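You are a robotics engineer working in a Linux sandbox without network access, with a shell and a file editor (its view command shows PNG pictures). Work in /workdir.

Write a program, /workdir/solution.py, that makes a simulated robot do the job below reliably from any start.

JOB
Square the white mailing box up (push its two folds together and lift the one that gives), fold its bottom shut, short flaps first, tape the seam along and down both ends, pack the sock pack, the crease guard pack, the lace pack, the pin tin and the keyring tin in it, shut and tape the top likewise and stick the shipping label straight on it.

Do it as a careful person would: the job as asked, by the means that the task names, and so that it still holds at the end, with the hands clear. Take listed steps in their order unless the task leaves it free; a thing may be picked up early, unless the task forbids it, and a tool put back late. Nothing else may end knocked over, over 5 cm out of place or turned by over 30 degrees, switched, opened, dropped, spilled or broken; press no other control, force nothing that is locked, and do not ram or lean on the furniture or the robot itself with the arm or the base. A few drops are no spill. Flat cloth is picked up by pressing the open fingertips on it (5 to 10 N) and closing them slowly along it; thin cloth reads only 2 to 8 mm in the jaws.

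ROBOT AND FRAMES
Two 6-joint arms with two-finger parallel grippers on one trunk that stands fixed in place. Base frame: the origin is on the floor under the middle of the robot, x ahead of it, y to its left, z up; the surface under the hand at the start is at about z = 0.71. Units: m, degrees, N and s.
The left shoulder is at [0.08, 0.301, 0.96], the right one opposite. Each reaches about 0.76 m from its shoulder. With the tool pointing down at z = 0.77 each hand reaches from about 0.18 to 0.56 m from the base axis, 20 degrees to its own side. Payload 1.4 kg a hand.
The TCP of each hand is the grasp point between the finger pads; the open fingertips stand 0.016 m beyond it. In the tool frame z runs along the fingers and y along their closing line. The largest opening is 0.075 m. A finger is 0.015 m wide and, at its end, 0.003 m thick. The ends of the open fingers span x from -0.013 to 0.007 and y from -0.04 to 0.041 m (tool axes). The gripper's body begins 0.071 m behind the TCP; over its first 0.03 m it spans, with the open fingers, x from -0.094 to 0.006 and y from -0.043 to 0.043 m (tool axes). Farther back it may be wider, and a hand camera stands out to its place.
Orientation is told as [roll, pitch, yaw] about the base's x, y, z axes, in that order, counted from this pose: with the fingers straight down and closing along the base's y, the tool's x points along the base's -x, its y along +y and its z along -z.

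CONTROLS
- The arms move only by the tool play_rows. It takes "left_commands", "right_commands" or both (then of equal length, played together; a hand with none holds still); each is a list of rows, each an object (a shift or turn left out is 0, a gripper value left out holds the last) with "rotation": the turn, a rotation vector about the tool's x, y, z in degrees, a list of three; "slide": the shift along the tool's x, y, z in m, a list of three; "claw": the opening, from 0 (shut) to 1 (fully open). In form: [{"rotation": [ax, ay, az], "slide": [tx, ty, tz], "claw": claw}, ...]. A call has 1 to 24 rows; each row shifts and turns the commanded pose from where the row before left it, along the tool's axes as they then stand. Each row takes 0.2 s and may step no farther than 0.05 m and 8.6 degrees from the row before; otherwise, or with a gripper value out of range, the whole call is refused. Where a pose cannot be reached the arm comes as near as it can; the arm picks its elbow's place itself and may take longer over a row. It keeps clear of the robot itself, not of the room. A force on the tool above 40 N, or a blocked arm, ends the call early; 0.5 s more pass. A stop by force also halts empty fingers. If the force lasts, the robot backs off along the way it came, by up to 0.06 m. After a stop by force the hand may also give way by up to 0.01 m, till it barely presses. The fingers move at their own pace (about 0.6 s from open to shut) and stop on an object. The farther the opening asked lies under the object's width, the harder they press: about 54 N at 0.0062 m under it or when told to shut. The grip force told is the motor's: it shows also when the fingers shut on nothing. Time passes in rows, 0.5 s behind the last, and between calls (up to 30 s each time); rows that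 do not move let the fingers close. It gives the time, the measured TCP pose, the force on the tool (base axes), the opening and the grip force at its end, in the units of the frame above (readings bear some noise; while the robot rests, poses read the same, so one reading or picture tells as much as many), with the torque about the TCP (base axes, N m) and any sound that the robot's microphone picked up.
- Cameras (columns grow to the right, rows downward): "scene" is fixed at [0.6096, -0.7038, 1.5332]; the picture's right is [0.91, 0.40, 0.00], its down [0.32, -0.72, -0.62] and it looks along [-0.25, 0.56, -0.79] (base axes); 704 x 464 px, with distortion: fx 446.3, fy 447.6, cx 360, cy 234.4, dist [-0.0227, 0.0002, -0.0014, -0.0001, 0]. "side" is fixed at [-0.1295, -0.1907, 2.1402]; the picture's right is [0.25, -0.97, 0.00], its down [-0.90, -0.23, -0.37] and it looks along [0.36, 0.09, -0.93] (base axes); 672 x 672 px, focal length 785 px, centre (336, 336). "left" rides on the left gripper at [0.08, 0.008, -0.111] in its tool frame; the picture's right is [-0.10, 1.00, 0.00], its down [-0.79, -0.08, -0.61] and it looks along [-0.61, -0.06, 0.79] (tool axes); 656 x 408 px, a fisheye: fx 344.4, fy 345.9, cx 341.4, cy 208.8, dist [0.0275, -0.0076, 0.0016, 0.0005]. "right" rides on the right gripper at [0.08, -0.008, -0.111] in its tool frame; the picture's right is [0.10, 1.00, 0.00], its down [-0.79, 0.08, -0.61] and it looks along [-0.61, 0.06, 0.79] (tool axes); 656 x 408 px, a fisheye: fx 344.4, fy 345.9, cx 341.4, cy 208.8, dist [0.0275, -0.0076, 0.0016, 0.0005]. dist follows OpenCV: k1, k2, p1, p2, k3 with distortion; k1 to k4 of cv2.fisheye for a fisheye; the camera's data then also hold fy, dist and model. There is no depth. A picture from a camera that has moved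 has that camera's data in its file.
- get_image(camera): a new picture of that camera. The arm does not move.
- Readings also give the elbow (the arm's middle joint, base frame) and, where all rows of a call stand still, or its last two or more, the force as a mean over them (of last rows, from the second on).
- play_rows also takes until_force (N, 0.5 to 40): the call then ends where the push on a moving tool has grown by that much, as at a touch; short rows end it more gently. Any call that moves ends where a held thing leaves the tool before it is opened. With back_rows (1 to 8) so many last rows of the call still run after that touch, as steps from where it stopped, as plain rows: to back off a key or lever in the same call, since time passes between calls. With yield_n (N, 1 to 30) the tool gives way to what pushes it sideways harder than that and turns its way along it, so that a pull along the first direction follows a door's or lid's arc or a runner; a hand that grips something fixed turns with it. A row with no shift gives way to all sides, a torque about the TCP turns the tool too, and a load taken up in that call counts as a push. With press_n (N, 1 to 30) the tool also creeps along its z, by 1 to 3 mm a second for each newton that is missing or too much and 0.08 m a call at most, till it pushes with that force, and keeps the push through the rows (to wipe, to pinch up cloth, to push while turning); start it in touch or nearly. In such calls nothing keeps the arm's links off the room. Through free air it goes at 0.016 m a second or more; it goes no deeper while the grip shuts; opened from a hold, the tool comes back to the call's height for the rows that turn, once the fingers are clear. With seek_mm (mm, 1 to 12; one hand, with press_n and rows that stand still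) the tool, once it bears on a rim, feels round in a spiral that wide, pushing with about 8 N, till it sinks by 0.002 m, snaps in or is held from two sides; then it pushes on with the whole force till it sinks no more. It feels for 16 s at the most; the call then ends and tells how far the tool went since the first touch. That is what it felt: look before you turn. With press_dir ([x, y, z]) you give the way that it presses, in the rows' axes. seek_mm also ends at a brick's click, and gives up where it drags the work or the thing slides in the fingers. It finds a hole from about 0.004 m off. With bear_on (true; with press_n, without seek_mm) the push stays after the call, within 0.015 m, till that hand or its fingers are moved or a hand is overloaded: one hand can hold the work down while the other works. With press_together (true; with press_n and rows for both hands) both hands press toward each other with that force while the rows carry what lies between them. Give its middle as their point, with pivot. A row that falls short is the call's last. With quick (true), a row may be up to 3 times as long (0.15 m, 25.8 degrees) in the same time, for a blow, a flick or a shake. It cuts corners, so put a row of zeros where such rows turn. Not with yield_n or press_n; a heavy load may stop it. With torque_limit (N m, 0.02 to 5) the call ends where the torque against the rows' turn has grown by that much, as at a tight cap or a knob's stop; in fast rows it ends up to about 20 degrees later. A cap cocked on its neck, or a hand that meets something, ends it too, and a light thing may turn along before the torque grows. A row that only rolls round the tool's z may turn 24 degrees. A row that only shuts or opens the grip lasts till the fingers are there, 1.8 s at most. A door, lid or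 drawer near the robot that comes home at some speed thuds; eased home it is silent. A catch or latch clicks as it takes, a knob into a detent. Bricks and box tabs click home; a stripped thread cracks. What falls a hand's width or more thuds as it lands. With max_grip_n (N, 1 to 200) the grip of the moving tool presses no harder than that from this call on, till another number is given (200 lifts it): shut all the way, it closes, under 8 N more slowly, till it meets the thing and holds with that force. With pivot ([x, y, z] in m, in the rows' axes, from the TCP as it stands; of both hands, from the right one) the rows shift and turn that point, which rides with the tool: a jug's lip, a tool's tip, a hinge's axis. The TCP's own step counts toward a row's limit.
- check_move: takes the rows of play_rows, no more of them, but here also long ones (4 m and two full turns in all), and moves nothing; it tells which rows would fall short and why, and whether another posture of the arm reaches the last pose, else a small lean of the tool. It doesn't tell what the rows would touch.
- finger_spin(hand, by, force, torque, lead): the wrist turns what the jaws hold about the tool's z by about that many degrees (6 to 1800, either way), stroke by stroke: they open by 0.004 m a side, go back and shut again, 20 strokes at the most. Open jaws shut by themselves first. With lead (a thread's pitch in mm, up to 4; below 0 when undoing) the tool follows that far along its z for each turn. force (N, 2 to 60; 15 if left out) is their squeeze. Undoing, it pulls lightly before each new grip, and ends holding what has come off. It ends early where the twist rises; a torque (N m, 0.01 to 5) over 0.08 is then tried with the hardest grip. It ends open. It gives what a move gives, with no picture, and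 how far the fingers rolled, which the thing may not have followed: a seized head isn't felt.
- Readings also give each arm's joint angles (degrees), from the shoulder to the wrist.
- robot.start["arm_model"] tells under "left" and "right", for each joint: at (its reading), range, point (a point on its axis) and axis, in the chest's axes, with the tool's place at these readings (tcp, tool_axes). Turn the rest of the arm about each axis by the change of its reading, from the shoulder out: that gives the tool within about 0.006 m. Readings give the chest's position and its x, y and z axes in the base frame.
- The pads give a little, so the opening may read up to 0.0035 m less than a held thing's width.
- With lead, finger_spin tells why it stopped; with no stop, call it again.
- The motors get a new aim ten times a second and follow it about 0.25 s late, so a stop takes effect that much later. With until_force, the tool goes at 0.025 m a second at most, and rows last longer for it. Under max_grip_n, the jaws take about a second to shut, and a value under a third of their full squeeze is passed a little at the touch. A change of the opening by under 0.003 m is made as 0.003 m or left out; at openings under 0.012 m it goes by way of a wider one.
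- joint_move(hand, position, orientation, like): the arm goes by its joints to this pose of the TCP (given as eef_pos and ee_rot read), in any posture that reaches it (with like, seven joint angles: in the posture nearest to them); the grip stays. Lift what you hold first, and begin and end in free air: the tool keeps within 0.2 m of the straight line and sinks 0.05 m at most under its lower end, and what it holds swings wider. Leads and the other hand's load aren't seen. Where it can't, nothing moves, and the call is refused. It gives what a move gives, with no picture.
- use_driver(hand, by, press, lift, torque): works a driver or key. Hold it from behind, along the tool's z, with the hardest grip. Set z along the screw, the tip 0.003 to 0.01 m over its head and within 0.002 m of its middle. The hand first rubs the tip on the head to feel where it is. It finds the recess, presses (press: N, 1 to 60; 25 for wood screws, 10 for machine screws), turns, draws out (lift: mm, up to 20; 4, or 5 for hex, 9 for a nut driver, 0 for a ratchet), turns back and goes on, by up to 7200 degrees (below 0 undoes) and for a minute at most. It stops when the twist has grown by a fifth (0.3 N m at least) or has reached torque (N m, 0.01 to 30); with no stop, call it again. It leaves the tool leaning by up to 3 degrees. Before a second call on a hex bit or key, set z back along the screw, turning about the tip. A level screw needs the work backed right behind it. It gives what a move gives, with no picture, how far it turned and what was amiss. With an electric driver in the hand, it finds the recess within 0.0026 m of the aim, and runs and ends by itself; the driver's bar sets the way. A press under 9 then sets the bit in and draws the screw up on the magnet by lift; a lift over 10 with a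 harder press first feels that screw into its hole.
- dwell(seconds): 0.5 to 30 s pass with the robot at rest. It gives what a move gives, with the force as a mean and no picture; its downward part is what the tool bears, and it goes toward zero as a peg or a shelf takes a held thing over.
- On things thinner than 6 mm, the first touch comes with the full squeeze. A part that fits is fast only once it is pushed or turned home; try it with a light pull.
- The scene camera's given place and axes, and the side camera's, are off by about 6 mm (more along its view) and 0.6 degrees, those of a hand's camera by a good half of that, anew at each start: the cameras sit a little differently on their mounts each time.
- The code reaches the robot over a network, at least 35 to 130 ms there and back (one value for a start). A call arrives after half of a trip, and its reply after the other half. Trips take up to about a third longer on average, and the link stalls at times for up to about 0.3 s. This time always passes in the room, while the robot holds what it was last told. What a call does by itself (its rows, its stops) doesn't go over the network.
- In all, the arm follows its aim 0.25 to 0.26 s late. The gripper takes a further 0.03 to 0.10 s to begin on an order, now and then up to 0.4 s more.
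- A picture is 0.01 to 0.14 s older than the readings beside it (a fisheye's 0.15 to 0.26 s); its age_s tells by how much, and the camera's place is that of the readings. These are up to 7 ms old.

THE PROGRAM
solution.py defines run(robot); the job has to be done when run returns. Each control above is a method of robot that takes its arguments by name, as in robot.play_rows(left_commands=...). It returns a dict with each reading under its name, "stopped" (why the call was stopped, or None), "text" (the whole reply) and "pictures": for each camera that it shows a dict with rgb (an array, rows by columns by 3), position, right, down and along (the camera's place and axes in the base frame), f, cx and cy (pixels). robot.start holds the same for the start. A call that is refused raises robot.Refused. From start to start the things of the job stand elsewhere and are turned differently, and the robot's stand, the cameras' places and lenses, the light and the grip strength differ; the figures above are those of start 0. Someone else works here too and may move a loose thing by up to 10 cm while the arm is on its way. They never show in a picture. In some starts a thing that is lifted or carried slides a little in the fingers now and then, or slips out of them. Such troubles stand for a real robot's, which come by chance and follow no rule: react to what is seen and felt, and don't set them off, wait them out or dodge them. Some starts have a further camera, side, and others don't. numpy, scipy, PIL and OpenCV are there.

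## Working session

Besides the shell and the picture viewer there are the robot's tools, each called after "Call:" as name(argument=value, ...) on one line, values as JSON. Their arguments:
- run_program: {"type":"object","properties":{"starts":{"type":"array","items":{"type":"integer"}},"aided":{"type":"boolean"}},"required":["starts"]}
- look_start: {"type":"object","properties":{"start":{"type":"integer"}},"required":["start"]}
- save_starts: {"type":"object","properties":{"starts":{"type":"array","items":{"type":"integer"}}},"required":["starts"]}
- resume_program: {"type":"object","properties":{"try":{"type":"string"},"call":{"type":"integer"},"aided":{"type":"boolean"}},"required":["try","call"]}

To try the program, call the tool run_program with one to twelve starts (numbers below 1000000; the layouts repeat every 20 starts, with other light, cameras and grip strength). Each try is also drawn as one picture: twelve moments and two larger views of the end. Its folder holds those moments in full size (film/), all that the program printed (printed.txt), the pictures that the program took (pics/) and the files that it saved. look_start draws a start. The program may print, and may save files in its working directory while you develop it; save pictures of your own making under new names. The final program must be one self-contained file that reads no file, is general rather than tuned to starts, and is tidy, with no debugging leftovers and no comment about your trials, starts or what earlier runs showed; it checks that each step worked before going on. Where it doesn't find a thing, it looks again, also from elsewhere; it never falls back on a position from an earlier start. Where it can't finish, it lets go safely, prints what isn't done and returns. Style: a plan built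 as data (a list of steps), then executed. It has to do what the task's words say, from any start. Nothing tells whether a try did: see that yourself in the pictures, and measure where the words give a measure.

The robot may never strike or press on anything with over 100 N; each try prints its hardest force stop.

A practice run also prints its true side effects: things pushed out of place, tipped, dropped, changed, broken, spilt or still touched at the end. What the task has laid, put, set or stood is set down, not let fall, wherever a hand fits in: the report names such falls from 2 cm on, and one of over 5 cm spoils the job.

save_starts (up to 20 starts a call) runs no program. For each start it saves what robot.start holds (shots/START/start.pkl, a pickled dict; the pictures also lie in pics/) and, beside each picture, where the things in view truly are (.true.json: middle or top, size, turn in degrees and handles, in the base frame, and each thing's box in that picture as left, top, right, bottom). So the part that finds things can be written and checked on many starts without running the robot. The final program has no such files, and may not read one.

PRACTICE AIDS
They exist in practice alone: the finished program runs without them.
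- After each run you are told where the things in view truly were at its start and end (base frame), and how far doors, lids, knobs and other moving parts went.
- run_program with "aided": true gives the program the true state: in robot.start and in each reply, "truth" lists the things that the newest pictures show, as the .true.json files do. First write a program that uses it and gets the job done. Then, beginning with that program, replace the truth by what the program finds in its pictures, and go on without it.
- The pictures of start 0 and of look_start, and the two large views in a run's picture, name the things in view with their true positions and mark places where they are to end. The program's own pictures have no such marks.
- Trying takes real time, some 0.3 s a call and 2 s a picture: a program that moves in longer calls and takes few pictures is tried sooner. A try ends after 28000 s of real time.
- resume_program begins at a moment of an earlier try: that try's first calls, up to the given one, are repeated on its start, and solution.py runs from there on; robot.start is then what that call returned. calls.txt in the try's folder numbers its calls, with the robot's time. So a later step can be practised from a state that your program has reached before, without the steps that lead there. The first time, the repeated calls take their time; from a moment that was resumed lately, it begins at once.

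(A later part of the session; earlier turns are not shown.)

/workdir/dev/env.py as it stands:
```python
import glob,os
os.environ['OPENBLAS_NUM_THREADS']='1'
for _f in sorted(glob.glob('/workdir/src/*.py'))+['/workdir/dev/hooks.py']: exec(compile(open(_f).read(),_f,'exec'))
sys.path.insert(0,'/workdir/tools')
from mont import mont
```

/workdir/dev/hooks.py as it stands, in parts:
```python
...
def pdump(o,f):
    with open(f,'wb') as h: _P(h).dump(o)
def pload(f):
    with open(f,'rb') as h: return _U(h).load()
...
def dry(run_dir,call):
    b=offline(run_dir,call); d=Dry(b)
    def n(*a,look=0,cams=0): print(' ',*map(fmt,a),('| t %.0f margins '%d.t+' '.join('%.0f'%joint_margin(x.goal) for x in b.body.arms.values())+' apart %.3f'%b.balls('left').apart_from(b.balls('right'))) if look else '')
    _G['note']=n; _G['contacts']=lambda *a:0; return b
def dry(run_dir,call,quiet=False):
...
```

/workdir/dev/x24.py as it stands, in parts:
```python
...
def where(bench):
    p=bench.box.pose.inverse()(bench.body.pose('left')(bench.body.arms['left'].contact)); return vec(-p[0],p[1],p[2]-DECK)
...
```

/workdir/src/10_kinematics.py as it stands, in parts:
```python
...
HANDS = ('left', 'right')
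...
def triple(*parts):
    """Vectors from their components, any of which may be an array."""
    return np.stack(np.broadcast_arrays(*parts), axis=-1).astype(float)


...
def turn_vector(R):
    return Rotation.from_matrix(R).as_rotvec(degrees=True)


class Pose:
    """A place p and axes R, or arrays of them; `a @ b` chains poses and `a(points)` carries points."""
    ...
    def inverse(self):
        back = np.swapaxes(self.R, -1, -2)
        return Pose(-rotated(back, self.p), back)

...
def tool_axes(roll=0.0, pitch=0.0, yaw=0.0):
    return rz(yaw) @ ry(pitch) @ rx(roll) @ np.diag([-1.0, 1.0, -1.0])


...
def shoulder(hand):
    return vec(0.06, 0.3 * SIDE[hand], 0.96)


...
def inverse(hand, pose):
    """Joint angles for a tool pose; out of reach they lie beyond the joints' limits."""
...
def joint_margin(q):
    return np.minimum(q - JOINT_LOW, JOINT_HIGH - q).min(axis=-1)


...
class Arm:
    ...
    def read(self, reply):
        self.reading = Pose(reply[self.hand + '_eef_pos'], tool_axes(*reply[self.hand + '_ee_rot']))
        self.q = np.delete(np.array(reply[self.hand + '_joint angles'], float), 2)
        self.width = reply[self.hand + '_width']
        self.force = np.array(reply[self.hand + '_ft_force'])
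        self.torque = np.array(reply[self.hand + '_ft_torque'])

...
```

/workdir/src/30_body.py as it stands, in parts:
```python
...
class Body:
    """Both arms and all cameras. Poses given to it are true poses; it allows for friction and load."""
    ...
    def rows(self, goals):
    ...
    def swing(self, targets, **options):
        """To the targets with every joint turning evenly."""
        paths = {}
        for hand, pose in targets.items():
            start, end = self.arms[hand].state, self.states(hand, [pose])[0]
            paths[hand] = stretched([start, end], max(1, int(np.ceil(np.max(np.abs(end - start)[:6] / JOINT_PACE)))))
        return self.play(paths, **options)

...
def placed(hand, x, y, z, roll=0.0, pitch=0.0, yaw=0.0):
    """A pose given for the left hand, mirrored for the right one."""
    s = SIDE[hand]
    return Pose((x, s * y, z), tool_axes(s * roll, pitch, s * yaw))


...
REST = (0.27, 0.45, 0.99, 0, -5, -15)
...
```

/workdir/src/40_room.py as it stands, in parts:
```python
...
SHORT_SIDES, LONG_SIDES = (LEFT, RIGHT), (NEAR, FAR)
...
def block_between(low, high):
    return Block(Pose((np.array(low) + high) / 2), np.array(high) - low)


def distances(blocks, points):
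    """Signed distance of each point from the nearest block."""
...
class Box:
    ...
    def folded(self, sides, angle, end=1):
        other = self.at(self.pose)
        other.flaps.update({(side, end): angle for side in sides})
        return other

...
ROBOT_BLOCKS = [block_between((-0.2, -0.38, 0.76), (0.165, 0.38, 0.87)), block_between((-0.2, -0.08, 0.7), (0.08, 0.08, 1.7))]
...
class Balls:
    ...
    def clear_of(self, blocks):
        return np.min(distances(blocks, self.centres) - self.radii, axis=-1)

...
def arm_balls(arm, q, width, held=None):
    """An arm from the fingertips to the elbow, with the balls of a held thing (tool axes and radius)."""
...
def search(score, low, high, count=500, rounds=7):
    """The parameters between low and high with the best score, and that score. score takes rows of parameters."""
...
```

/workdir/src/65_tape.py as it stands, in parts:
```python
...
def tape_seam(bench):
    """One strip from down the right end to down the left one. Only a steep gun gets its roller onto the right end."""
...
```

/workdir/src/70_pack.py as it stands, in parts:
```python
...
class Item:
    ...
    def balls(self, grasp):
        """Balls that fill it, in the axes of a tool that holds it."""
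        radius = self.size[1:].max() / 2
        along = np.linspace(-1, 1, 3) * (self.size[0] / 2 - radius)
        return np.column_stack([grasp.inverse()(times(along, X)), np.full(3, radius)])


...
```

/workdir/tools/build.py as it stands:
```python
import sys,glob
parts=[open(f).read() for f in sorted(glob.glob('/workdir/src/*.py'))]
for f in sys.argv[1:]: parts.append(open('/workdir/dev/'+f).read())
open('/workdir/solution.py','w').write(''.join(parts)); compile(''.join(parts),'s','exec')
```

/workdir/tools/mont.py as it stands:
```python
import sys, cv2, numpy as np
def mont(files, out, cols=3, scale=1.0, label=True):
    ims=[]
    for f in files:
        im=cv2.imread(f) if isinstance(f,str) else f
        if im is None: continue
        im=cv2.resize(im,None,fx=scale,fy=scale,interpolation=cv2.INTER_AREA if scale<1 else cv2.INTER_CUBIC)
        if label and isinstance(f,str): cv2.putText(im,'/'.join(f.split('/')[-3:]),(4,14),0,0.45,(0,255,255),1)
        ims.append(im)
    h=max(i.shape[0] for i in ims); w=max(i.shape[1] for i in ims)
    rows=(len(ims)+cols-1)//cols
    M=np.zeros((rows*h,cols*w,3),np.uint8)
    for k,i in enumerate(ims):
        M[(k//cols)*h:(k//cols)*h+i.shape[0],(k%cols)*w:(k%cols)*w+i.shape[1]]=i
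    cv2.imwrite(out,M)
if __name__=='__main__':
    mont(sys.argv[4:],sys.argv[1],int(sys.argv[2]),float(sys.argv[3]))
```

```bash
cd /workdir && cat src/55_square.py src/60_box.py src/62_flaps.py src/70_pack.py
```

```text
# ---------------------------------------------------------------- squaring the flat box up

def tip_at(point, R):
    return Pose(point - rotated(R, TIP), R)


class Folds:
    """The ground plan of the lying box: the origin is under the fold that stays down, y points away from the other."""

    def __init__(self, box):
        along = unit(box.pose.axis(0) * (1, 1, 0))
        corner = box.wall((0, -1))[0].p + LENGTH / 2 * along
        self.frame = Pose((*corner[:2], TABLE), rz(heading(along) - 90))

    def slide(self, by):
        self.frame = self.frame @ Pose(by * Y)

    def tool(self, y, z, tilt):
        """Shut fingers whose inner edge is at this place, the hand leaning to the left by `tilt`."""
        R = tool_axes(-tilt)
        edge = -0.003 * R[:, 1] * (1 if y > -0.05 else -1)
        return self.frame @ tip_at(vec(0, y, z) - edge, R)

    def stop(self, tilt):
        """The left fingertips, standing on the table against the fold that stays down."""
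        return self.tool(0, 0.006 * sin(tilt), tilt)

    def force(self, y, z):
        return self.frame.R @ vec(0, y, z)

    @staticmethod
    def rising(angle):
        """Where the fold that gives is, when its wall has come up by this angle."""
        return vec(-LENGTH - WIDTH * cos(angle), CARD + WIDTH * sin(angle))


def tip_gap(body):
    return np.linalg.norm(body.pose('left')(TIP) - body.pose('right')(TIP))


def squeeze_folds(body, folds, far, force, tilts, **options):
    way = unit(vec(0, CARD) - far)
    push = {'left': folds.force(-force * way[0], -3), 'right': folds.force(*force * way)}
    body.must(body.move({'left': folds.stop(tilts[0]), 'right': folds.tool(*far, tilts[1])}, push, step=0.008, swing=3, **options))


def part_folds(bench, folds, height):
    """Push the folds together, lifting the one that gives, until the walls part. Gives their angle.

    The fingertips' edges must bear on the middle of the folds: on the outer corners they would hold the box shut."""
    body, span = bench.body, LENGTH + WIDTH
    folds.slide(0.006)
    beside = partial(folds.tool, -span - 0.014)
    bench.travel({'left': folds.stop(30).shifted(0.05 * Z), 'right': beside(0.05, 0)}, claw=0)
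    body.move({'left': folds.stop(30).shifted(0.012 * Z), 'right': beside(0.012, 0)})
    body.settle(HANDS)
    body.move({'left': folds.stop(30), 'right': beside(0, 0)}, dict.fromkeys(HANDS, -3 * Z), step=0.005, rest=1)
    height += np.clip(body.pose('right')(TIP)[2] - TABLE, -0.003, 0.003)
    note('touch', body.pose('left')(TIP)[2] - TABLE - 0.0015, body.pose('right')(TIP)[2] - TABLE) #DEV
    body.move({'right': beside(height, 0)}, step=0.005)
    body.settle(['right'], 0.0007)
    body.move({'right': folds.tool(-span, height, 0)}, step=0.004)
    squeeze_folds(body, folds, vec(-span, height), 5, (30, 0), rest=1)
    lifted = vec(-span * cos(7), height + span * sin(7))
    squeeze_folds(body, folds, lifted, 6, (30, 0))
    squeeze_folds(body, folds, lifted, 7, (30, -35), rest=1)
    flat = tip_gap(body)
    for force in (11, 14, 17, 20, 23):
        squeeze_folds(body, folds, lifted, force, (30, -35), rest=3)
        note('press', force, flat - tip_gap(body), body.arms['left'].force[1], body.arms['right'].force[1]) #DEV
        if body.arms['left'].force[1] - body.arms['right'].force[1] < 8:
            raise Failed('the fingertips slipped off the folds')
        if flat - tip_gap(body) > 0.0025:
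            return 20.0
    raise Failed('the folds did not give')


def raise_walls(body, folds, start):
    """Carry the fold that gives along its arc to well past square."""
    for angle in np.linspace(start, 108, 8)[1:]:
        force = np.interp(angle, (20, 40, 60, 100), (10, 7, 5, 4))
        squeeze_folds(body, folds, folds.rising(angle), force, (np.interp(angle, (40, 100), (30, 52)), np.interp(angle, (20, 90), (-35, -22))))
    body.move({'right': folds.tool(*folds.rising(108), -22)}, {'right': folds.force(2, -10)}, rest=1)
    body.move({'left': folds.tool(0.07, 0.06, 52)})
    body.move({'left': folds.tool(0.17, 0.15, 52)})


def bend_over(body, folds, start, seconds):
    """With the right fingertips on the risen fold, hold the walls far past square, so that the creases take a set."""
    arm = body.arms['right']
    arc = [folds.tool(*folds.rising(angle), -22) for angle in np.arange(start, 137, 3)]
    body.follow({'right': arc}, {'right': folds.force(1.5, -10)}, rest=1)
    note('bent', (folds.frame.inverse()(arm.pose(TIP))), arm.force) #DEV
    body.call('dwell', seconds=seconds)
    folds.slide(np.clip(folds.frame.inverse()(arm.pose(TIP))[1] - folds.rising(135)[0] + 0.003, -0.03, 0.06))
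    body.follow({'right': [folds.tool(*folds.rising(angle) + (0, 0.002), -22) for angle in np.arange(135, 89, -4)]})
    body.move({'right': folds.tool(*folds.rising(90) + (-0.03, 0.03), -22)})


def square_box(bench, height=0.0095):
    folds = Folds(bench.box)
    angle = part_folds(bench, folds, height)
    note('parted', angle, look=1) #DEV
    raise_walls(bench.body, folds, angle)
    note('raised', look=1) #DEV
    bend_over(bench.body, folds, 108, 16)


# ---------------------------------------------------------------- turning the box over

CLAMP_FORCE, CLAMP_WIDTH, CLAMP_LEAN = 8.0, 0.04, 15.0


def resting(box, centre, R):
    """The pose of the box when it has these axes and touches the table."""
    return Pose((*centre[:2], TABLE - box.at(Pose(R=R)).points()[:, 2].min()), R)


class Carry:
    """The way of the box to a goal, just above the table, between fingertips on its short walls."""

    def __init__(self, bench, goal):
        start = bench.box.pose
        distance, angle = start.gap(goal)
        self.share = np.r_[0, 0, np.linspace(0, 1, 4 * int(max(angle / 9, distance / 0.03, 1)) + 1), 1, 1]
        steps = [resting(bench.box, step.p, step.R) for step in map(partial(start.toward, goal), self.share)]
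        self.poses = Pose([step.p for step in steps], np.array([step.R for step in steps]))
        self.poses.p[2:-2, 2] += 0.012
        self.inward, self.paths, self.margin = {}, {}, 1.0
        for hand in HANDS:
            self.plan(bench, hand, start.R[2] + goal.R[2])

    def plan(self, bench, hand, up):
        """The fingertips bear as far up as they can without getting on a flap. They grip only while both stand nearly square."""
        poses, share = self.poses, self.share
        end = np.sign(poses[0].axis(0)[1]) * SIDE[hand]
        inward = self.inward[hand] = -end * poses.axis(0)
        spots = poses((end * (LENGTH / 2 + CARD), 0.05 * np.round(up[1]), 0))
        spots[[0, -1]] -= 0.018 * inward[[0, -1]]
        blocks, own = bench.obstacles('box'), bench.box.at(Pose()).blocks()

        def tools(rows, at=slice(None)):
            spin, first, bulge, last = rows.T[..., None]
            lean = first + (last - first) * share[at] + 4 * bulge * share[at] * (1 - share[at])
            R = poses[at].R @ rx(spin) @ ry(np.clip(lean, -CLAMP_LEAN, CLAMP_LEAN) - 90 * end)
            rise = np.sign(up[2]) * (0.039 - (CLAMP_WIDTH / 2 + 0.003) * np.abs(sin(spin)) - 0.008 * np.abs(cos(spin)))
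            return touching(spots[at] + times(rise, poses[at].axis(2)), inward[at], R, CLAMP_WIDTH)

        def score(rows, at=np.r_[0, 1:len(share) - 2:4, -2, -1]):
            q = bench.body.arms[hand].roughly(tools(rows, at))
            balls = bench.balls(hand, q, CLAMP_WIDTH)
            margins = joint_margin(q) / 8, balls.clear_of(blocks) / 0.015, balls.without_tips().seen_from(poses[at]).clear_of(own) / 0.008
            return np.min(margins, axis=(0, 2)) - np.abs(np.diff(q, axis=1)).max(axis=(1, 2)) / 300

        span = vec(180, CLAMP_LEAN, 8, CLAMP_LEAN)
        best, margin = search(score, -span, span, count=120)
        note('clamp', hand, best.round(), margin) #DEV
        self.paths[hand], self.margin = tools(best[None])[0], min(self.margin, margin)

    def run(self, bench):
        body, paths = bench.body, self.paths
        push = {hand: CLAMP_FORCE * self.inward[hand] + 0.55 * Z for hand in HANDS}
        bench.travel({hand: paths[hand][0] for hand in HANDS}, claw=CLAMP_WIDTH)
        body.settle(HANDS)
        body.move({hand: paths[hand][1] for hand in HANDS}, step=0.007)
        body.move({hand: paths[hand][1] for hand in HANDS}, {hand: push[hand][1] for hand in HANDS}, rest=2)
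        body.must(body.follow({hand: paths[hand][2:-1] for hand in HANDS}, {hand: push[hand][2:-1] for hand in HANDS}, rest=1))
        contacts('carried') #DEV

    def lower(self, body, goal):
        """Let the box down from the edge that it stands on. It twists between the fingertips, and the wrists stay up."""
        tilted, paths = self.poses[-1], {}
        for hand in HANDS:
            tool, inward = body.goal(hand), self.inward[hand][-1]
            dip = turn(0.7 * tilted.gap(goal)[1] * cross(Z, inward))
            paths[hand] = touching((goal @ tilted.inverse())(tool(TIP)), inward, dip @ tool.R, CLAMP_WIDTH).shifted(0.002 * inward)
        body.move(paths, {hand: 4 * self.inward[hand][-1] - Z for hand in HANDS}, step=0.007)
        contacts('lowered') #DEV

    def let_go(self, body):
        body.withdraw({hand: -0.018 * self.inward[hand][-1] for hand in HANDS})


def facing_robot(centre):
    """The axes of an upright box at this place that both hands clamp best."""
    return rz(90 + heading(vec(centre[0] - 0.06, centre[1])))


def roll_box(bench, centre):
    """Tip the box over by a quarter turn, away from the robot."""
    start, facing = bench.box.pose, facing_robot(centre)
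    goal = resting(bench.box, centre, facing @ rx(90) @ rz(-heading(start.axis(0) * np.sign(start.axis(0)[1]))) @ start.R)
    edge = (*goal.p[:2], TABLE) + facing[:, 1] * (WIDTH / 2 + CARD if abs(goal.R[2, 2]) > 0.7 else HEIGHT / 2 + FLAP)
    carry = Carry(bench, goal.turned(turn(-(8 if goal.p[2] > start.p[2] else 20) * facing[:, 0]), edge))
    carry.run(bench)
    carry.lower(bench.body, goal)
    carry.let_go(bench.body)
    bench.box = bench.box.at(goal)


def shift_box(bench, centre, axes):
    goal = resting(bench.box, centre, axes)
    carry = Carry(bench, goal)
    carry.run(bench)
    carry.let_go(bench.body)
    bench.box = bench.box.at(goal)


# ---------------------------------------------------------------- folding the flaps

FLAP_SET, OVER_BEND, TUCK = 0.61, 153.0, 50.0
SEAM_WIDTH, SEAM_FORCE = 0.046, 13.0


def leaning(toward, angle, camera):
    """Tool axes of a hand that points down and leans toward a side, with its camera on a given side."""
    return axes_from(-Z * cos(angle) - unit(toward) * sin(angle), camera)


def between(first, last, step):
    return np.linspace(first, last, int(np.max(np.abs(np.subtract(last, first))) / step) + 2)


class Sweep(NamedTuple):
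    """Shut fingertips that follow an upper flap round its crease, `aside` from the flap's middle."""
    box: Box
    side: tuple
    axes: np.ndarray
    aside: np.ndarray = 0 * Z

    def inward(self, angles):
        return -self.box.flap(self.side, 1, angles).axis(1)

    def poses(self, angles, gap=0.0):
        spot = self.box.flap(self.side, 1, angles)((0, CARD / 2 + gap, 0.068)) + self.aside
        return touching(spot, self.inward(angles), self.axes)

    def reached(self, tool):
        angles = np.arange(-90.0, 170.0)
        return angles[np.argmin(np.linalg.norm(self.poses(angles)(TIP) - tool(TIP), axis=-1))]


def sweep_flaps(body, sweeps, limits, force):
    """Push flaps, one for each hand, to their limits, evenly so that the light box stays where it is.

    A hand that lags gets more force and no farther aim, since its fingertips would slide down to the crease."""
    aims = {hand: sweep.box.flaps[sweep.side, 1] for hand, sweep in sweeps.items()}
    starts, forces = dict(aims), dict.fromkeys(sweeps, force)
    body.move({hand: sweep.poses(aims[hand]) for hand, sweep in sweeps.items()}, step=0.008)
    for _ in range(36):
        reached = {hand: sweep.reached(body.pose(hand)) for hand, sweep in sweeps.items()}
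        note('sweep', *aims.values(), '|', *reached.values(), '|', *forces.values(), verbose=1) #DEV
        behind = min((angle - starts[hand] for hand, angle in reached.items() if angle < limits[hand] - 4), default=None)
        if behind is None:
            return
        paths, pushes = {}, {}
        for hand, sweep in sweeps.items():
            forces[hand] = np.clip(forces[hand] + np.clip((aims[hand] - reached[hand] - 2) / 5, -1, 1), force / 2, 2.2 * force)
            angles = np.linspace(aims[hand], np.clip(starts[hand] + behind + (10 if behind < 55 else 22), aims[hand], limits[hand]), 4)[1:]
            paths[hand], aims[hand] = sweep.poses(angles), angles[-1]
            pushes[hand] = times(forces[hand] * np.clip((angles - starts[hand]) / 15, 0, 1), sweep.inward(angles))
        body.must(body.follow(paths, pushes))
    raise Failed('a flap is jammed')


def crease_flaps(bench, sweeps, limits, force):
    """Fold two opposite flaps in, hold them until their creases take a set, and let them spring back."""
    body = bench.body
    bench.travel({hand: sweep.poses(bench.box.flaps[sweep.side, 1], 0.02) for hand, sweep in sweeps.items()}, claw=0)
    body.settle(HANDS, 0.003)
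    sweep_flaps(body, sweeps, limits, force)
    note('creased', look=1) #DEV
    body.call('dwell', seconds=10)
    clear = {hand: FLAP_SET * limit - 10 for hand, limit in limits.items()}
    body.follow({hand: sweep.poses(between(limits[hand], clear[hand], 10), 0.004) for hand, sweep in sweeps.items()})
    body.move({hand: sweep.poses(clear[hand], 0.02) for hand, sweep in sweeps.items()})
    for hand, sweep in sweeps.items():
        bench.box = bench.box.folded([sweep.side], FLAP_SET * (limits[hand] - 3))


def fold_short_flaps(bench, left_limit=OVER_BEND):
    """Bent far enough into the box, a short flap comes back to lie flat."""
    outward = {hand: SIDE[hand] * bench.box.pose.axis(0) for hand in HANDS}
    sweeps = {hand: Sweep(bench.box, side, leaning(outward[hand], 30, outward[hand])) for hand, side in zip(HANDS, SHORT_SIDES)}
    crease_flaps(bench, sweeps, {'left': left_limit, 'right': OVER_BEND}, 3.5)


def fold_long_flaps(bench):
    along, toward = bench.box.pose.axis(0), bench.box.pose.axis(1)
    sweeps = {'left': Sweep(bench.box, NEAR, leaning(along + 0.6 * toward, 36, along)),
              'right': Sweep(bench.box, FAR, leaning(-along - 0.25 * toward, 36, -along))}
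    crease_flaps(bench, sweeps, dict.fromkeys(HANDS, 88.0), 6.0)


def pinched(box, angles, axes):
    """The right hand's pose on the right corner of the far flap; `axes` count from the flap's."""
    return box.flap(FAR, 1, angles) @ Pose((LENGTH / 2 - 0.022, 0, FLAP - 0.016), axes)


def tuck_far_flap(bench):
    """Turn the far flap over the left short one, which the left hand holds flat; from then on it keeps that flap down.

    A push with one hand would send the box away, so the right hand pinches the flap and turns it."""
    body, box = bench.body, bench.box
    angles, along = np.linspace(0, TUCK, 4), box.pose.axis(0)
    boxes = [box.folded([FAR], angle) for angle in angles]
    axes = bench.posture('right', partial(pinched, box, angles), boxes, axes_from(vec(-sin(35), 0, -cos(35)), X), (25, 0, 0), 0.01)
    short, grip = Sweep(box, LEFT, leaning(along, 30, along), 0.025 * box.pose.axis(1)), pinched(box, 0.0, axes)
    bench.travel({'right': grip @ Pose(-0.045 * Z), 'left': short.poses(box.flaps[LEFT, 1], 0.025)}, claw={'left': 0, 'right': 0.03})
    body.settle(['right'])
    body.move({'right': grip}, step=0.012)
    body.grip(['right'], 0)
    sweep_flaps(body, {'left': short}, {'left': 98.0}, 3.5)
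    body.must(body.follow({'right': pinched(box, between(0, TUCK, 4), axes)}, {'right': -3 * Z}, rest=2))
    body.call('dwell', seconds=8)
    body.follow({'right': pinched(box, between(TUCK, FLAP_SET * TUCK, 5), axes)})
    body.grip(['right'], 0.02)
    body.move({'left': short.poses(90.0, 0.05), 'right': body.goal('right') @ Pose(-0.05 * Z)}, step=0.012)
    bench.box = box.folded([LEFT], 86.0).folded([FAR], FLAP_SET * TUCK)


def press_seam(bench, place):
    """With one finger on each long flap, the right hand presses both shut, `place` to the right of the middle."""
    body, box = bench.body, bench.box
    outward = -box.pose.axis(0)
    shut = touching(box.pose((-place, 0, DECK)), -Z, leaning(outward, 14, outward))
    bench.travel({'right': shut.shifted(0.07 * Z)}, claw=0.066)
    body.settle(['right'])
    body.move({'right': shut.shifted(0.04 * Z)}, step=0.01)
    body.move({'right': shut.shifted(0.022 * Z)}, {'right': -SEAM_FORCE / 2 * Z}, step=0.005, claw=SEAM_WIDTH)
    body.move({'right': shut}, {'right': -SEAM_FORCE * Z}, step=0.005, rest=2)
    bench.box = box.folded(LONG_SIDES, 90.0)


# ---------------------------------------------------------------- packing

class Goods(NamedTuple):
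    """A thing to pack: its size, and its place on the floor of the box or on the thing under it."""
    size: tuple
    round: bool
    place: tuple
    under: str = None


# Two rows, as long as the hand fits in only lengthwise, and far enough left for the right flap to bend into the box.
GOODS = {'sock pack': Goods((0.115, 0.052, 0.038), False, (0.017, 0.029)),
         'crease guard pack': Goods((0.1, 0.05, 0.034), False, (0.019, -0.039)),
         'lace pack': Goods((0.085, 0.042, 0.026), False, (0.002, 0), 'sock pack'),
         'pin tin': Goods((0.05, 0.05, 0.026), True, (-0.026, 0), 'crease guard pack'),
         'keyring tin': Goods((0.054, 0.054, 0.022), True, (0.03, 0), 'crease guard pack')}
FLOOR = CARD - HEIGHT / 2
PACK_FORCE = 14


class Item:
    """One of the goods as it lies: z is up and x along its longer side."""

    def __init__(self, pose, size, round):
        self.pose, self.size, self.round = pose, np.array(size), round

    def blocks(self):
        if self.round:
            return [Block(self.pose @ Pose(R=rz(angle)), self.size * (0.95, 0.52, 1)) for angle in (0, 60, 120)]
        return [Block(self.pose, self.size)]

    def balls(self, grasp):
        """Balls that fill it, in the axes of a tool that holds it."""
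        radius = self.size[1:].max() / 2
        along = np.linspace(-1, 1, 3) * (self.size[0] / 2 - radius)
        return np.column_stack([grasp.inverse()(times(along, X)), np.full(3, radius)])


def plan_packing(bench, name, spot):
    """How the left hand takes a thing, in the thing's axes, and its poses from above the box down to a spot in it."""
    item, box, arm = bench.things[name], bench.box, bench.body.arms['left']
    length, width, height = item.size
    outside, walls = bench.obstacles(name), bench.obstacles(name, 'box') + box.blocks()
    rises = vec(0.215 - spot[2] + FLOOR, 0.12, 0.05, 0)

    def plan(rows):
        spin, pitch, along, flip, skew, lean, shift, aside, reach = rows.T[..., None]
        spin = spin if item.round else 180 * (np.abs(spin) > 90)
        depth = np.minimum(0.024, height - 0.003 - 0.01 * np.abs(sin(pitch)))
        grasp = Pose(R=rz(spin)) @ tip_at(triple(along * (length - width), 0, height / 2 - depth), tool_axes(0, pitch))
        rest = spot + triple(shift, aside, height / 2 * cos(lean) + width / 2 * np.abs(sin(lean)) + rises)
        laid = box.pose @ Pose(rest, rx(-lean) @ rz(skew + 180 * (flip > 0) - spin)) @ grasp
        outward = cross(unit((box.pose.p - shoulder('left')) * (1, 1, 0)), Z)
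        tilts = turn(times(reach * vec(1, 0.3, 0, 0), outward).reshape(-1, 3)).reshape(laid.R.shape[:1] + (4, 3, 3))
        return grasp, Pose(laid.p, tilts @ laid.R)

    def score(rows):
        grasp, laid = plan(rows)
        taking = arm.roughly((item.pose @ grasp).shifted(times(vec(0.07, 0), Z)))
        laying = arm.roughly(laid)
        hand, inside = bench.balls('left', taking, 0.075), bench.balls('left', laying, width + 0.01)
        margins = [joint_margin(taking) / 10, hand.without_tips().clear_of(outside) / 0.012,
                   joint_margin(laying) / 10, inside.without_tips().clear_of(walls) / 0.006]
        cost = np.abs(rows) @ vec(0, 0.012, 0.5, 0, 0.03, 0.02, 25, 50, 0.003)
        return np.minimum(np.concatenate(margins, axis=1).min(axis=1), 1.2) - cost

    high = vec(180, 25, 0.3, 1, 5, 22, 0.006, 0.004, 30)
    best, margin = search(score, -high * (1, 1, 1, 1, 1, 1, 1, 1, 0), high, count=300)
    note('packing', name, (best * (1, 1, 1, 1, 1, 1, 1000, 1000, 1)).round(1), margin) #DEV
    if margin < -1:
        raise Failed(f'no way to take the {name} and lay it in the box')
    grasp, laid = plan(best[None])
    return grasp[0, 0], laid[0]


def spot_for(bench, name):
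    """Where the middle of a thing's underside is to be, in the axes of the box."""
    goods = GOODS[name]
    if goods.under is None:
        return vec(*goods.place, FLOOR)
    under = bench.things[goods.under]
    return bench.box.pose.inverse()(under.pose.p) + (*goods.place, under.size[2] / 2)


def holds(body, width):
    return abs(body.arms['left'].width - width + 0.002) < 0.006


def pack(bench, name):
    body, item = bench.body, bench.things[name]
    grasp, laid = plan_packing(bench, name, spot_for(bench, name))
    taken, width = item.pose @ grasp, item.size[1]
    bench.travel({'left': taken.shifted(0.06 * Z)}, claw=0.075)
    body.move({'left': taken.shifted(0.03 * Z)})
    body.settle(['left'])
    body.move({'left': taken}, step=0.01)
    body.grip(['left'], 0, PACK_FORCE)
    note('gripped', body.arms['left'].width, look=1) #DEV
    if not holds(body, width):
        body.grip(['left'], 0.075)
        body.move({'left': taken.shifted(0.06 * Z)})
        raise Failed(f'the {name} is not in the hand')
    del bench.things[name]
    bench.held['left'] = item.balls(grasp)
    body.move({'left': taken.shifted(0.07 * Z)}, step=0.015)
    bench.travel({'left': laid[0]})
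    body.settle(['left'], 0.003)
    body.move({'left': laid[1]}, step=0.02)
    body.move({'left': laid[2]}, step=0.015)
    body.settle(['left'])
    body.move({'left': laid[3]}, step=0.008, rest=1)
    note('laid', body.arms['left'].width, body.arms['left'].miss * 1000, body.arms['left'].force, look=1, cams=('scene', 'side')) #DEV
    body.grip(['left'], width + 0.01)
    bench.held['left'] = None
    lying = laid[3] @ grasp.inverse()
    bench.things[name] = Item(Pose((*lying.p[:2], bench.box.pose(spot_for(bench, name))[2] + item.size[2] / 2), rz(heading(lying.axis(0)))), item.size, item.round)
    for pose in laid[2], laid[1], laid[0]:
        body.move({'left': pose}, step=0.02)
```

```bash
cd /workdir
cat > dev/x31.py <<'E'
def run(robot):
    rng=np.random.default_rng(int(time.time()*1000)%100000+os.getpid())
    body=Body(robot); body.swing({hand: placed(hand,*REST) for hand in HANDS},claw=0.0)
    body.swing({'right':placed('right',0.42,0.12,0.98)},rest=3)
    out=[]; arm=body.arms['right']; n=0
    while n<260:
        R=tool_axes(rng.uniform(-60,60),rng.uniform(-45,60),rng.uniform(-150,150))
        y=rng.uniform(-0.55,0.1); z=rng.uniform(0.72,0.95) if rng.random()<0.75 else rng.uniform(0.9,1.15)
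        xs=np.linspace(0.42,0.08,69); P=Pose(triple(xs,y,z),R); q=inverse('right',P); ok=joint_margin(q)>2
        cl=arm_balls(arm,q,0.0).clear_of(ROBOT_BLOCKS)
        good=np.where(ok&(cl>0.05))[0]
        if not len(good): continue
        i0=good[-1]; i1=i0
        while i1<68 and ok[i1+1] and i1-i0<22: i1+=1
        if i1-i0<8: continue
        n+=1
        poses=[P[i] for i in range(i0,i1+1)]; rows=[]; prev=arm.aim
        for p in poses:
            ch=prev.inverse()@p; rows.append({'slide':ch.p.tolist(),'rotation':turn_vector(ch.R).tolist()}); prev=p
        r=robot.check_move(right_commands=rows)
        out.append((q[i0:i1+1],r['text']))
        if n<3: print(r['text'][:700])
    pdump(out,'probe.pkl')
E
python3 tools/build.py hooks.py x31.py
```

```text
(no output)
```

Call:
run_program(starts=[0])

```text
start 0: the program crashed; ended at 4 s after 1 calls; force stops 0; side effects: none; picture: runs/078_start0/film.png
truly, at the start (base frame, m): white mailing box middle [0.335, 0.035, 0.712], turned -90.0 degrees; sock pack middle [0.445, 0.37, 0.735], turned -90.0 degrees; white mailing box inside top [0.29, 0.035, 0.798], turned -90.0 degrees; crease guard pack middle [0.35, 0.375, 0.733], turned -90.0 degrees; lace pack middle [0.26, 0.38, 0.729], turned -90.0 degrees; pin tin middle [0.405, 0.25, 0.729], turned -90.0 degrees; keyring tin middle [0.29, 0.255, 0.727], turned -90.0 degrees; shipping label middle [0.37, -0.512, 0.791], turned -90.0 degrees; prize board middle [0.35, 0.325, 0.713], turned -90.0 degrees; white mailing box back bottom flap middle [0.241, -0.135, 0.722], turned to 0.0 degrees (shut 90.0, open 0.0); white mailing box front bottom flap middle [0.241, 0.035, 0.712], turned to 0.0 degrees (shut 90.0, open 0.0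); white mailing box left bottom flap middle [0.245, 0.07, 0.719], turned to 0.0 degrees (shut 90.0, open 0.0); white mailing box back wall middle [0.335, -0.135, 0.722], turned to 178.0 degrees (shut 90.0, open 0.0); white mailing box left wall middle [0.335, 0.07, 0.719], turned to 2.0 degrees (shut 90.0, open 0.0); white mailing box right bottom flap middle [0.245, -0.17, 0.715], turned to -0.0 degrees (shut 90.0, open 0.0); white mailing box right wall middle [0.335, -0.17, 0.715], turned to 2.0 degrees (shut 90.0, open 0.0)
truly, at the end (base frame, m): white mailing box middle [0.335, 0.035, 0.712], turned -90.0 degrees; sock pack middle [0.445, 0.37, 0.735], turned -90.0 degrees; white mailing box inside top [0.29, 0.035, 0.798], turned -90.0 degrees; crease guard pack middle [0.35, 0.375, 0.733], turned -90.0 degrees; lace pack middle [0.26, 0.38, 0.729], turned -90.0 degrees; pin tin middle [0.405, 0.25, 0.729], turned -90.0 degrees; keyring tin middle [0.29, 0.255, 0.727], turned -90.0 degrees; shipping label middle [0.37, -0.512, 0.791], turned -90.0 degrees; label feeder middle [0.396, -0.512, 0.753], turned -90.0 degrees; red tape gun middle [0.363, -0.365, 0.745], turned 0.0 degrees; tan work board middle [0.365, -0.44, 0.713], turned -90.0 degrees; prize board middle [0.35, 0.325, 0.713], turned -90.0 degrees; red t-shirt middle [0.474, 0.629, 0.75], its own corners (two of the hem, then the upper outer ends) [[0.555, 0.584, 0.716], [0.387, 0.559, 0.726], [0.41, 0.616, 0.715], [0.51, 0.629, 0.715]], the middle of its top edge [0.387, 0.689, 0.72], 19% lying open; white mailing box right bottom flap middle [0.245, -0.17, 0.715], turned to -0.0 degrees (shut 90.0, open 0.0); white mailing box right wall middle [0.335, -0.17, 0.715], turned to 2.0 degrees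 (shut 90.0, open 0.0); white mailing box back bottom flap middle [0.241, -0.135, 0.722], turned to 0.0 degrees (shut 90.0, open 0.0)
truly, parts that move: white mailing box back bottom flap turns from 90 (shut) to 0 (open) degrees: 0 at the start, 0 to 0 on the way, 0 at the end; white mailing box front bottom flap turns from 90 (shut) to 0 (open) degrees: 0 at the start, 0 to 0 on the way, 0 at the end; white mailing box left bottom flap turns from 90 (shut) to 0 (open) degrees: 0 at the start, 0 to 0 on the way, 0 at the end; white mailing box back wall turns from 90 (shut) to 0 (open) degrees: 178 at the start, 178 to 178 on the way, 178 at the end; white mailing box left wall turns from 90 (shut) to 0 (open) degrees: 2 at the start, 2 to 2 on the way, 2 at the end; white mailing box right bottom flap turns from 90 (shut) to 0 (open) degrees: -0 at the start, -0 to -0 on the way, -0 at the end; white mailing box right wall turns from 90 (shut) to 0 (open) degrees: 2 at the start, 2 to 2 on the way, 2 at the end
Traceback (most recent call last):
  File "solution.py", line 1812, in run
    body.swing({'right':placed('right',0.42,0.12,0.98)},rest=3)
    ~~~~~~~~~~^^^^^^^^^^^^^^^^^^^^^^^^^^^^^^^^^^^^^^^^^^^^^^^^^
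  File "solution.py", line 630, in swing
    start, end = self.arms[hand].state, self.states(hand, [pose])[0]
                                        ~~~~~~~~~~~^^^^^^^^^^^^^^
  File "solution.py", line 612, in states
    raise Failed(f'the {hand} hand cannot reach where it has to go')
<run_path>.Failed: the right hand cannot reach where it has to go
```

```bash
cd /workdir && sed -i "s/placed('right',0.42,0.12,0.98)/placed('right',0.42,0.2,0.96,0,-20)/" dev/x31.py && cat > /tmp/a.py <<'E'
exec(open('/workdir/dev/env.py').read())
print(inverse('right',placed('right',0.42,0.2,0.96,0,-20)))
E
python3 /tmp/a.py; python3 tools/build.py hooks.py x31.py
```

```text
[16.188 13.694 93.549 53.491 95.472 15.259]
```

Call:
run_program(starts=[0], aided=true)

```text
start 0: the program ran to its end; ended at 23 s after 262 calls; force stops 0; side effects: none; picture: runs/079_start0/film.png
truly, at the start (base frame, m): white mailing box middle [0.335, 0.035, 0.712], turned -90.0 degrees; sock pack middle [0.445, 0.37, 0.735], turned -90.0 degrees; white mailing box inside top [0.29, 0.035, 0.798], turned -90.0 degrees; crease guard pack middle [0.35, 0.375, 0.733], turned -90.0 degrees; lace pack middle [0.26, 0.38, 0.729], turned -90.0 degrees; pin tin middle [0.405, 0.25, 0.729], turned -90.0 degrees; keyring tin middle [0.29, 0.255, 0.727], turned -90.0 degrees; shipping label middle [0.37, -0.512, 0.791], turned -90.0 degrees; prize board middle [0.35, 0.325, 0.713], turned -90.0 degrees; white mailing box back bottom flap middle [0.241, -0.135, 0.722], turned to 0.0 degrees (shut 90.0, open 0.0); white mailing box front bottom flap middle [0.241, 0.035, 0.712], turned to 0.0 degrees (shut 90.0, open 0.0); white mailing box left bottom flap middle [0.245,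 0.07, 0.719], turned to 0.0 degrees (shut 90.0, open 0.0); white mailing box back wall middle [0.335, -0.135, 0.722], turned to 178.0 degrees (shut 90.0, open 0.0); white mailing box left wall middle [0.335, 0.07, 0.719], turned to 2.0 degrees (shut 90.0, open 0.0); white mailing box right bottom flap middle [0.245, -0.17, 0.715], turned to -0.0 degrees (shut 90.0, open 0.0); white mailing box right wall middle [0.335, -0.17, 0.715], turned to 2.0 degrees (shut 90.0, open 0.0)
truly, at the end (base frame, m): white mailing box middle [0.335, 0.035, 0.712], turned -90.0 degrees; sock pack middle [0.445, 0.37, 0.735], turned -90.0 degrees; white mailing box inside top [0.29, 0.035, 0.798], turned -90.0 degrees; crease guard pack middle [0.35, 0.375, 0.733], turned -90.0 degrees; lace pack middle [0.26, 0.38, 0.729], turned -90.0 degrees; pin tin middle [0.405, 0.25, 0.729], turned -90.0 degrees; keyring tin middle [0.29, 0.255, 0.727], turned -90.0 degrees; shipping label middle [0.37, -0.512, 0.791], turned -90.0 degrees; white mailing box back top flap middle [0.429, -0.135, 0.722], turned to 0.0 degrees (shut 90.0, open 0.0); white mailing box right top flap middle [0.425, -0.17, 0.715], turned to -0.0 degrees (shut 90.0, open 0.0); white mailing box back wall middle [0.335, -0.135, 0.722], turned to 178.0 degrees (shut 90.0, open 0.0); white mailing box right wall middle [0.335, -0.17, 0.715], turned to 2.0 degrees (shut 90.0, open 0.0); red tape gun middle [0.363, -0.365, 0.745], turned 0.0 degrees; white mailing box right bottom flap middle [0.245, -0.17, 0.715], turned to -0.0 degrees (shut 90.0, open 0.0); white mailing box back bottom flap middle [0.241, -0.135, 0.722], turned to 0.0 degrees (shut 90.0, open 0.0); prize board middle [0.35, 0.325, 0.713], turned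 -90.0 degrees
truly, parts that move: white mailing box back bottom flap turns from 90 (shut) to 0 (open) degrees: 0 at the start, 0 to 0 on the way, 0 at the end; white mailing box front bottom flap turns from 90 (shut) to 0 (open) degrees: 0 at the start, 0 to 0 on the way, 0 at the end; white mailing box left bottom flap turns from 90 (shut) to 0 (open) degrees: 0 at the start, 0 to 0 on the way, 0 at the end; white mailing box back wall turns from 90 (shut) to 0 (open) degrees: 178 at the start, 178 to 178 on the way, 178 at the end; white mailing box left wall turns from 90 (shut) to 0 (open) degrees: 2 at the start, 2 to 2 on the way, 2 at the end; white mailing box right bottom flap turns from 90 (shut) to 0 (open) degrees: -0 at the start, -0 to -0 on the way, -0 at the end; white mailing box right wall turns from 90 (shut) to 0 (open) degrees: 2 at the start, 2 to 2 on the way, 2 at the end; white mailing box back top flap turns from 90 (shut) to 0 (open) degrees: 0 at the start, 0 to 0 on the way, 0 at the end
right hand would fall short: row 22, 23 (row 22: the arm would meet the robot's body; short by 0.007 m and 0.0 degrees; no clear posture reaches the last pose from here; it does with the tool turned by [10.0, -9.0, -7.0] degrees about the base axes)
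right hand would fall short: row 18, 19, 20, 21, 22, 23 (row 18: the arm would meet the robot's body; short by 0.004 m and 0.0 degrees; no clear posture reaches the last pose from here; it does with the tool turned by [-5.0, 28.0, 10.0] degrees about the base axes)
```

```bash
cd /workdir && cat > dev/k1.py <<'E'
exec(open('/workdir/dev/env.py').read())
import re,collections
out=pload('runs/079_start0/probe.pkl')
class A: hand='right'; offsets=np.zeros(6); base=Pose()
why=collections.Counter(); Q=[];OKQ=[]
for q,t in out:
    m=re.search(r'\(row (\d+): ([^;]*); short by ([\d.]+) m',t)
    if not m: why[t[:40]]+=1; OKQ+=list(q[::3])+[q[-1]]; continue
    k=int(m.group(1))-1; why[m.group(2)+(' first' if k==0 else '')]+=1
    if 'body' in m.group(2) and k>0:
        d=float(m.group(3)); f=np.clip(1-d/0.005,0,1); Q.append(q[k-1]+(q[k]-q[k-1])*f); OKQ+=list(q[:k][::3])
print(why); Q=np.array(Q); OKQ=np.array(OKQ); pdump((Q,OKQ),'/tmp/kq.pkl')
B=arm_balls(A,Q,0.0); slab=[block_between((-0.09,-0.425,0.79),(0.16,0.425,0.85))]
d=distances(slab,B.centres)-B.radii; j=d.argmin(1); m=d.min(1)
for k in np.unique(j): print(k,(j==k).sum(),np.sort(m[j==k]*1000).round().astype(int))
cl=B.clear_of(ROBOT_BLOCKS); print(np.percentile(cl*1000,[0,10,50,90,95,100]).round())
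E
python3 dev/k1.py
```

```text
Counter({"the arm would meet the robot's body": 174, 'every row is in reach': 80, "the arm would meet the robot's body first": 6})
0 6 [ 1  3 34 47 62 63]
1 6 [ 1  2  5 32 37 74]
2 14 [ 1  1  2  3  4  4  4  5  7 15 16 17 21 38]
3 19 [ 3  4  4  5  5  5  6 11 13 16 22 26 38 39 42 44 50 52 70]
4 1 [7]
5 1 [0]
6 6 [ 0  4  6  6 24 59]
7 5 [ 0  1  3  3 57]
8 2 [ 3 12]
9 4 [-1  9 11 12]
10 8 [ 2  3  3  4  4  5  5 53]
11 4 [-1  0  2  3]
12 6 [-1 15 16 19 44 65]
13 6 [ 1  2  8  8  8 40]
14 1 [7]
16 4 [5 7 8 8]
17 1 [10]
18 5 [-2  3  8 10 97]
19 6 [-2  1  1  2  2  6]
20 1 [4]
21 3 [-3  4  4]
22 6 [-4  2  5  6  7 64]
23 10 [-7 -4 -2 -2 -2  1  2 10 26 38]
26 3 [ 3  4 11]
28 41 [-13 -11 -10  -8  -8  -7  -7  -6  -6  -6  -6  -6  -5  -4  -2  -2  -1   0   0   0   1   1   1   3   4   5   6   6   6   6   7   7   8   9   9   9  10  12  40  51  85]
29 1 [0]
31 4 [2 2 8 9]
[-31. -14.  -1.  25.  41.  51.]
```

```bash
cd /workdir && cat > dev/k2.py <<'E'
exec(open('/workdir/dev/env.py').read())
class A: hand='right'; offsets=np.zeros(6); base=Pose()
Q,OKQ=pload('/tmp/kq.pkl')
B=arm_balls(A,Q,0.0); slab=[block_between((-0.09,-0.425,0.79),(0.16,0.425,0.85))]
m=B.clear_of(slab); bad=np.where(m>0.013)[0]
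for i in bad:
    c=B.centres[i,:31]; r=B.radii[:31]; s=shoulder('right')
    dh=np.hypot(c[:,0]-s[0],c[:,1]-s[1])-r; k=dh.argmin()
    k2=(c[:,0]-r).argmin()
    print('%3d'%(m[i]*1000),Q[i].round(),'nearsh',k,(c[k]*1000).round(),'%.0f'%(dh[k]*1000),'minx',k2,(c[k2]*1000).round())
E
python3 dev/k2.py | sort -k1n | cut -c1-130
```

```text
 13 [ 45.  -2. 138.  52. 100.  11.] nearsh 28 [ 111. -231.  976.] 63 minx 28 [ 111. -231.  976.]
 14 [-44.  33. 131.  79.  56.  43.] nearsh 12 [ 179. -368.  872.] 123 minx 18 [ 168. -393.  881.]
 15 [ 14.  12. 142.  44. 107.  20.] nearsh 28 [ 132. -257.  929.] 61 minx 28 [ 132. -257.  929.]
 15 [-24.  -1. 155.  51.  45.  77.] nearsh 18 [ 151. -310.  893.] 76 minx 18 [ 151. -310.  893.]
 15 [-60. -37. 151.  67.  70. -87.] nearsh 23 [  94. -369.  965.] 61 minx 28 [  26. -438.  960.]
 16 [  5.  15. 143.  53. 137.  -4.] nearsh 28 [ 140. -340.  984.] 67 minx 28 [ 140. -340.  984.]
 16 [ -5. -29. 149.  65.  64. -66.] nearsh 23 [ 141. -290.  969.] 65 minx 28 [ 122. -383.  952.]
 19 [-58. -21. 161.  55.  52.  23.] nearsh 22 [ 119. -321.  927.] 46 minx 26 [ 115. -399.  992.]
 21 [  5. -43. 155.  58. 118.  75.] nearsh 30 [ 154. -292. 1080.] 55 minx 30 [ 154. -292. 1080.]
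 22 [ -2. -45. 153.  57.  74. -42.] nearsh 28 [  92. -366.  959.] 50 minx 28 [  92. -366.  959.]
 23 [-17. -49. 161.  44. 104.  41.] nearsh 30 [ 141. -325. 1065.] 45 minx 28 [ 123. -251.  926.]
 25 [ 36.  19. 145.  47. 139.  -4.] nearsh 28 [ 147. -295.  965.] 64 minx 28 [ 147. -295.  965.]
 25 [-11. -41. 156.  58. 136.  63.] nearsh 28 [ 127. -276.  911.] 48 minx 22 [ 118. -358.  961.]
 31 [-35. -12. 146.  75.  74.  82.] nearsh 18 [ 119. -361.  959.] 69 minx 18 [ 119. -361.  959.]
 34 [ 14. -16. 142.  78.  82. -73.] nearsh 3 [ 122. -306.  889.] 58 minx 3 [ 122. -306.  889.]
 37 [ -40.  -45.  155.   66.   54. -109.] nearsh 30 [ 126. -356. 1084.] 46 minx 30 [ 126. -356. 1084.]
 37 [ 17.  12. 146.  40. 136.  -1.] nearsh 28 [ 138. -319.  945.] 57 minx 28 [ 138. -319.  945.]
 37 [ 33.  12. 135.  72. 119.   3.] nearsh 28 [ 142. -272. 1026.] 63 minx 28 [ 142. -272. 1026.]
 37 [-61. -55. 156.  54.  77.  40.] nearsh 30 [  94. -363. 1088.] 32 minx 30 [  94. -363. 1088.]
 38 [  2. -49. 154.  62.  83. -92.] nearsh 30 [ 140. -297. 1092.] 40 minx 30 [ 140. -297. 1092.]
 40 [ -7. -66. 166.  48.  40. -86.] nearsh 30 [ 109. -306. 1053.] 9 minx 30 [ 109. -306. 1053.]
 40 [ 42. -20. 162.  63. 146. -59.] nearsh 19 [ 128. -294.  911.] 52 minx 26 [ 129. -229.  988.]
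 42 [ -5. -13. 141.  85.  98.  91.] nearsh 0 [ 115. -296.  899.] 52 minx 0 [ 115. -296.  899.]
 43 [-43. -11. 155.  68.  42.  23.] nearsh 28 [ 129. -264. 1053.] 54 minx 28 [ 129. -264. 1053.]
 43 [-52. -44. 147.  66.  80. -55.] nearsh 30 [ 120. -377. 1118.] 57 minx 28 [  18. -394.  998.]
 46 [ 23. -67. 165.  49.  56.  50.] nearsh 30 [ 104. -281. 1057.] 8 minx 28 [  16. -199.  988.]
 49 [ -59.  -53.  157.   67.   47. -110.] nearsh 30 [  95. -359. 1083.] 29 minx 30 [  95. -359. 1083.]
 51 [-18. -23. 153.  34.  71. -21.] nearsh 28 [ 118. -343.  924.] 49 minx 28 [ 118. -343.  924.]
 52 [ 20.  -5. 139.  84. 117.  71.] nearsh 2 [ 117. -322.  908.] 57 minx 28 [ 102. -199.  983.]
 53 [  1. -61. 166.  47. 130. 106.] nearsh 30 [ 119. -299. 1048.] 19 minx 30 [ 119. -299. 1048.]
 56 [ 74. -10. 140.  50. 127.   0.] nearsh 28 [ 113. -236.  990.] 60 minx 30 [ 116. -108. 1072.]
 59 [ 27. -70. 161.  56. 107.  98.] nearsh 30 [  94. -283. 1074.] -2 minx 30 [  94. -283. 1074.]
 62 [ -2.  -5. 134.  82.  92. -11.] nearsh 28 [ 114. -327. 1067.] 37 minx 28 [ 114. -327. 1067.]
 62 [-12. -11. 143.  77.  64.  23.] nearsh 28 [ 115. -243. 1066.] 56 minx 28 [ 115. -243. 1066.]
 63 [-37. -24. 165.  13.  35.  35.] nearsh 28 [ 147. -258.  962.] 73 minx 28 [ 147. -258.  962.]
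 65 [-35. -64. 164.  52.  50.  92.] nearsh 30 [ 102. -329. 1058.] 11 minx 30 [ 102. -329. 1058.]
 69 [  5. -33. 140.  60.  74. -22.] nearsh 28 [ 110. -325. 1005.] 33 minx 28 [ 110. -325. 1005.]
 74 [ 93. -38. 142.  82. 102. -47.] nearsh 23 [  81. -251. 1021.] 37 minx 19 [  26. -207. 1004.]
 85 [ 71. -29. 151.  30. 137.  -2.] nearsh 28 [ 125. -242.  958.] 64 minx 30 [ 108. -159. 1081.]
 96 [-60. -44. 156.  65.  34.  15.] nearsh 28 [ 100. -242. 1030.] 47 minx 30 [ 105. -376. 1076.]
```

```bash
cd /workdir && tail -8 runs/077_start40/calls.txt | cut -c1-150; cat > dev/k3.py <<'E'
exec(open('/workdir/dev/env.py').read())
b=dry('/workdir/runs/077_start40',604); b.box=b.box.folded(SHORT_SIDES+LONG_SIDES,90.)
class A: hand='right'; offsets=np.zeros(6); base=Pose()
slab=[block_between((-0.09,-0.425,0.79),(0.16,0.425,0.85))]
play=Body.play
def p(s,goals,claw=None,**kw):
    if 'right' in goals:
        q=np.array(goals['right'])[:,:6]; B=arm_balls(A,q,0.0); d=distances(slab,B.centres)-B.radii
        print('nominal',(d.min(1)*1000).round().astype(int)[-12:],d.argmin(1)[-12:],'true',(b.balls('right',q).clear_of(slab)*1000).round().astype(int)[-12:], q[-1].round())
    return play(s,goals,claw,**kw)
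Body.play=p
a=b.body.arms['right']; print(a.offsets,a.base.p)
Body.must=lambda *a:1/0
try: tape_seam(b)
except ZeroDivisionError: pass
E
python3 dev/k3.py
```

```text
584 1071.7 s get_image
585 1071.8 s get_image
586 1075.7 s play_rows
587 1082.6 s play_rows
588 1089.2 s play_rows
589 1090.4 s play_rows
590 1091.5 s dwell
591 1092.4 s joint_moveTraceback (most recent call last):
  File "/workdir/dev/k3.py", line 2, in <module>
    b=dry('/workdir/runs/077_start40',604); b.box=b.box.folded(SHORT_SIDES+LONG_SIDES,90.)
  File "/workdir/dev/hooks.py", line 186, in dry
    b=offline(run_dir,call); d=Dry(b); W=d.worst={}
  File "/workdir/dev/hooks.py", line 157, in offline
    t=float([l for l in open(run_dir+'/calls.txt') if l.split()[0]==str(call)][0].split()[1])
            ~~~~~~~~~~~~~~~~~~~~~~~~~~~~~~~~~~~~~~~~~~~~~~~~~~~~~~~~~~~~~~~~~~^^^
IndexError: list index out of range
```

```bash
cd /workdir && tools/m 077; sed -i 's/,604)/,583)/' dev/k3.py; python3 dev/k3.py
```

```text
077_start40 passed=552 tacked=583
[ 0.616  0.476 -0.002 -0.64   1.713  2.098] [ 0.011 -0.    -0.   ]
  posture right [-6.  8. -4.] 0.1862 
nominal [190 194 197 199 201 201 197 192 185 178 171 166] [28 28 28 28 28  3  3  3  3  3  3  3] true [172 179 185 188 189 188 185 181 177 171 166 161] [-31.   1. 101.  75.  85. -47.]
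nominal [47 36 30 25 20 15 22 37 46 50 49 45] [2 2 2 2 2 2 1 1 5 9 9 9] true [43 30 24 21 19 18 12 17 27 32 30 24] [ 64.  -4. 142.  23. 104. -40.]
nominal [45] [9] true [46] [ 64.  -4. 142.  23. 104. -40.]
nominal [42 38 32 26] [ 9 15 13 13] true [43 39 33 28] [ 64.   0. 145.  15. 104. -40.]
nominal [26 25 25 24 24 24] [13 13 13 13 13 13] true [27 27 26 26 25 25] [ 64.   0. 145.  16. 103. -40.]
nominal [24 23 23 23] [13 13 13 13] true [25 25 25 25] [ 64.   0. 145.  16. 103. -40.]
```

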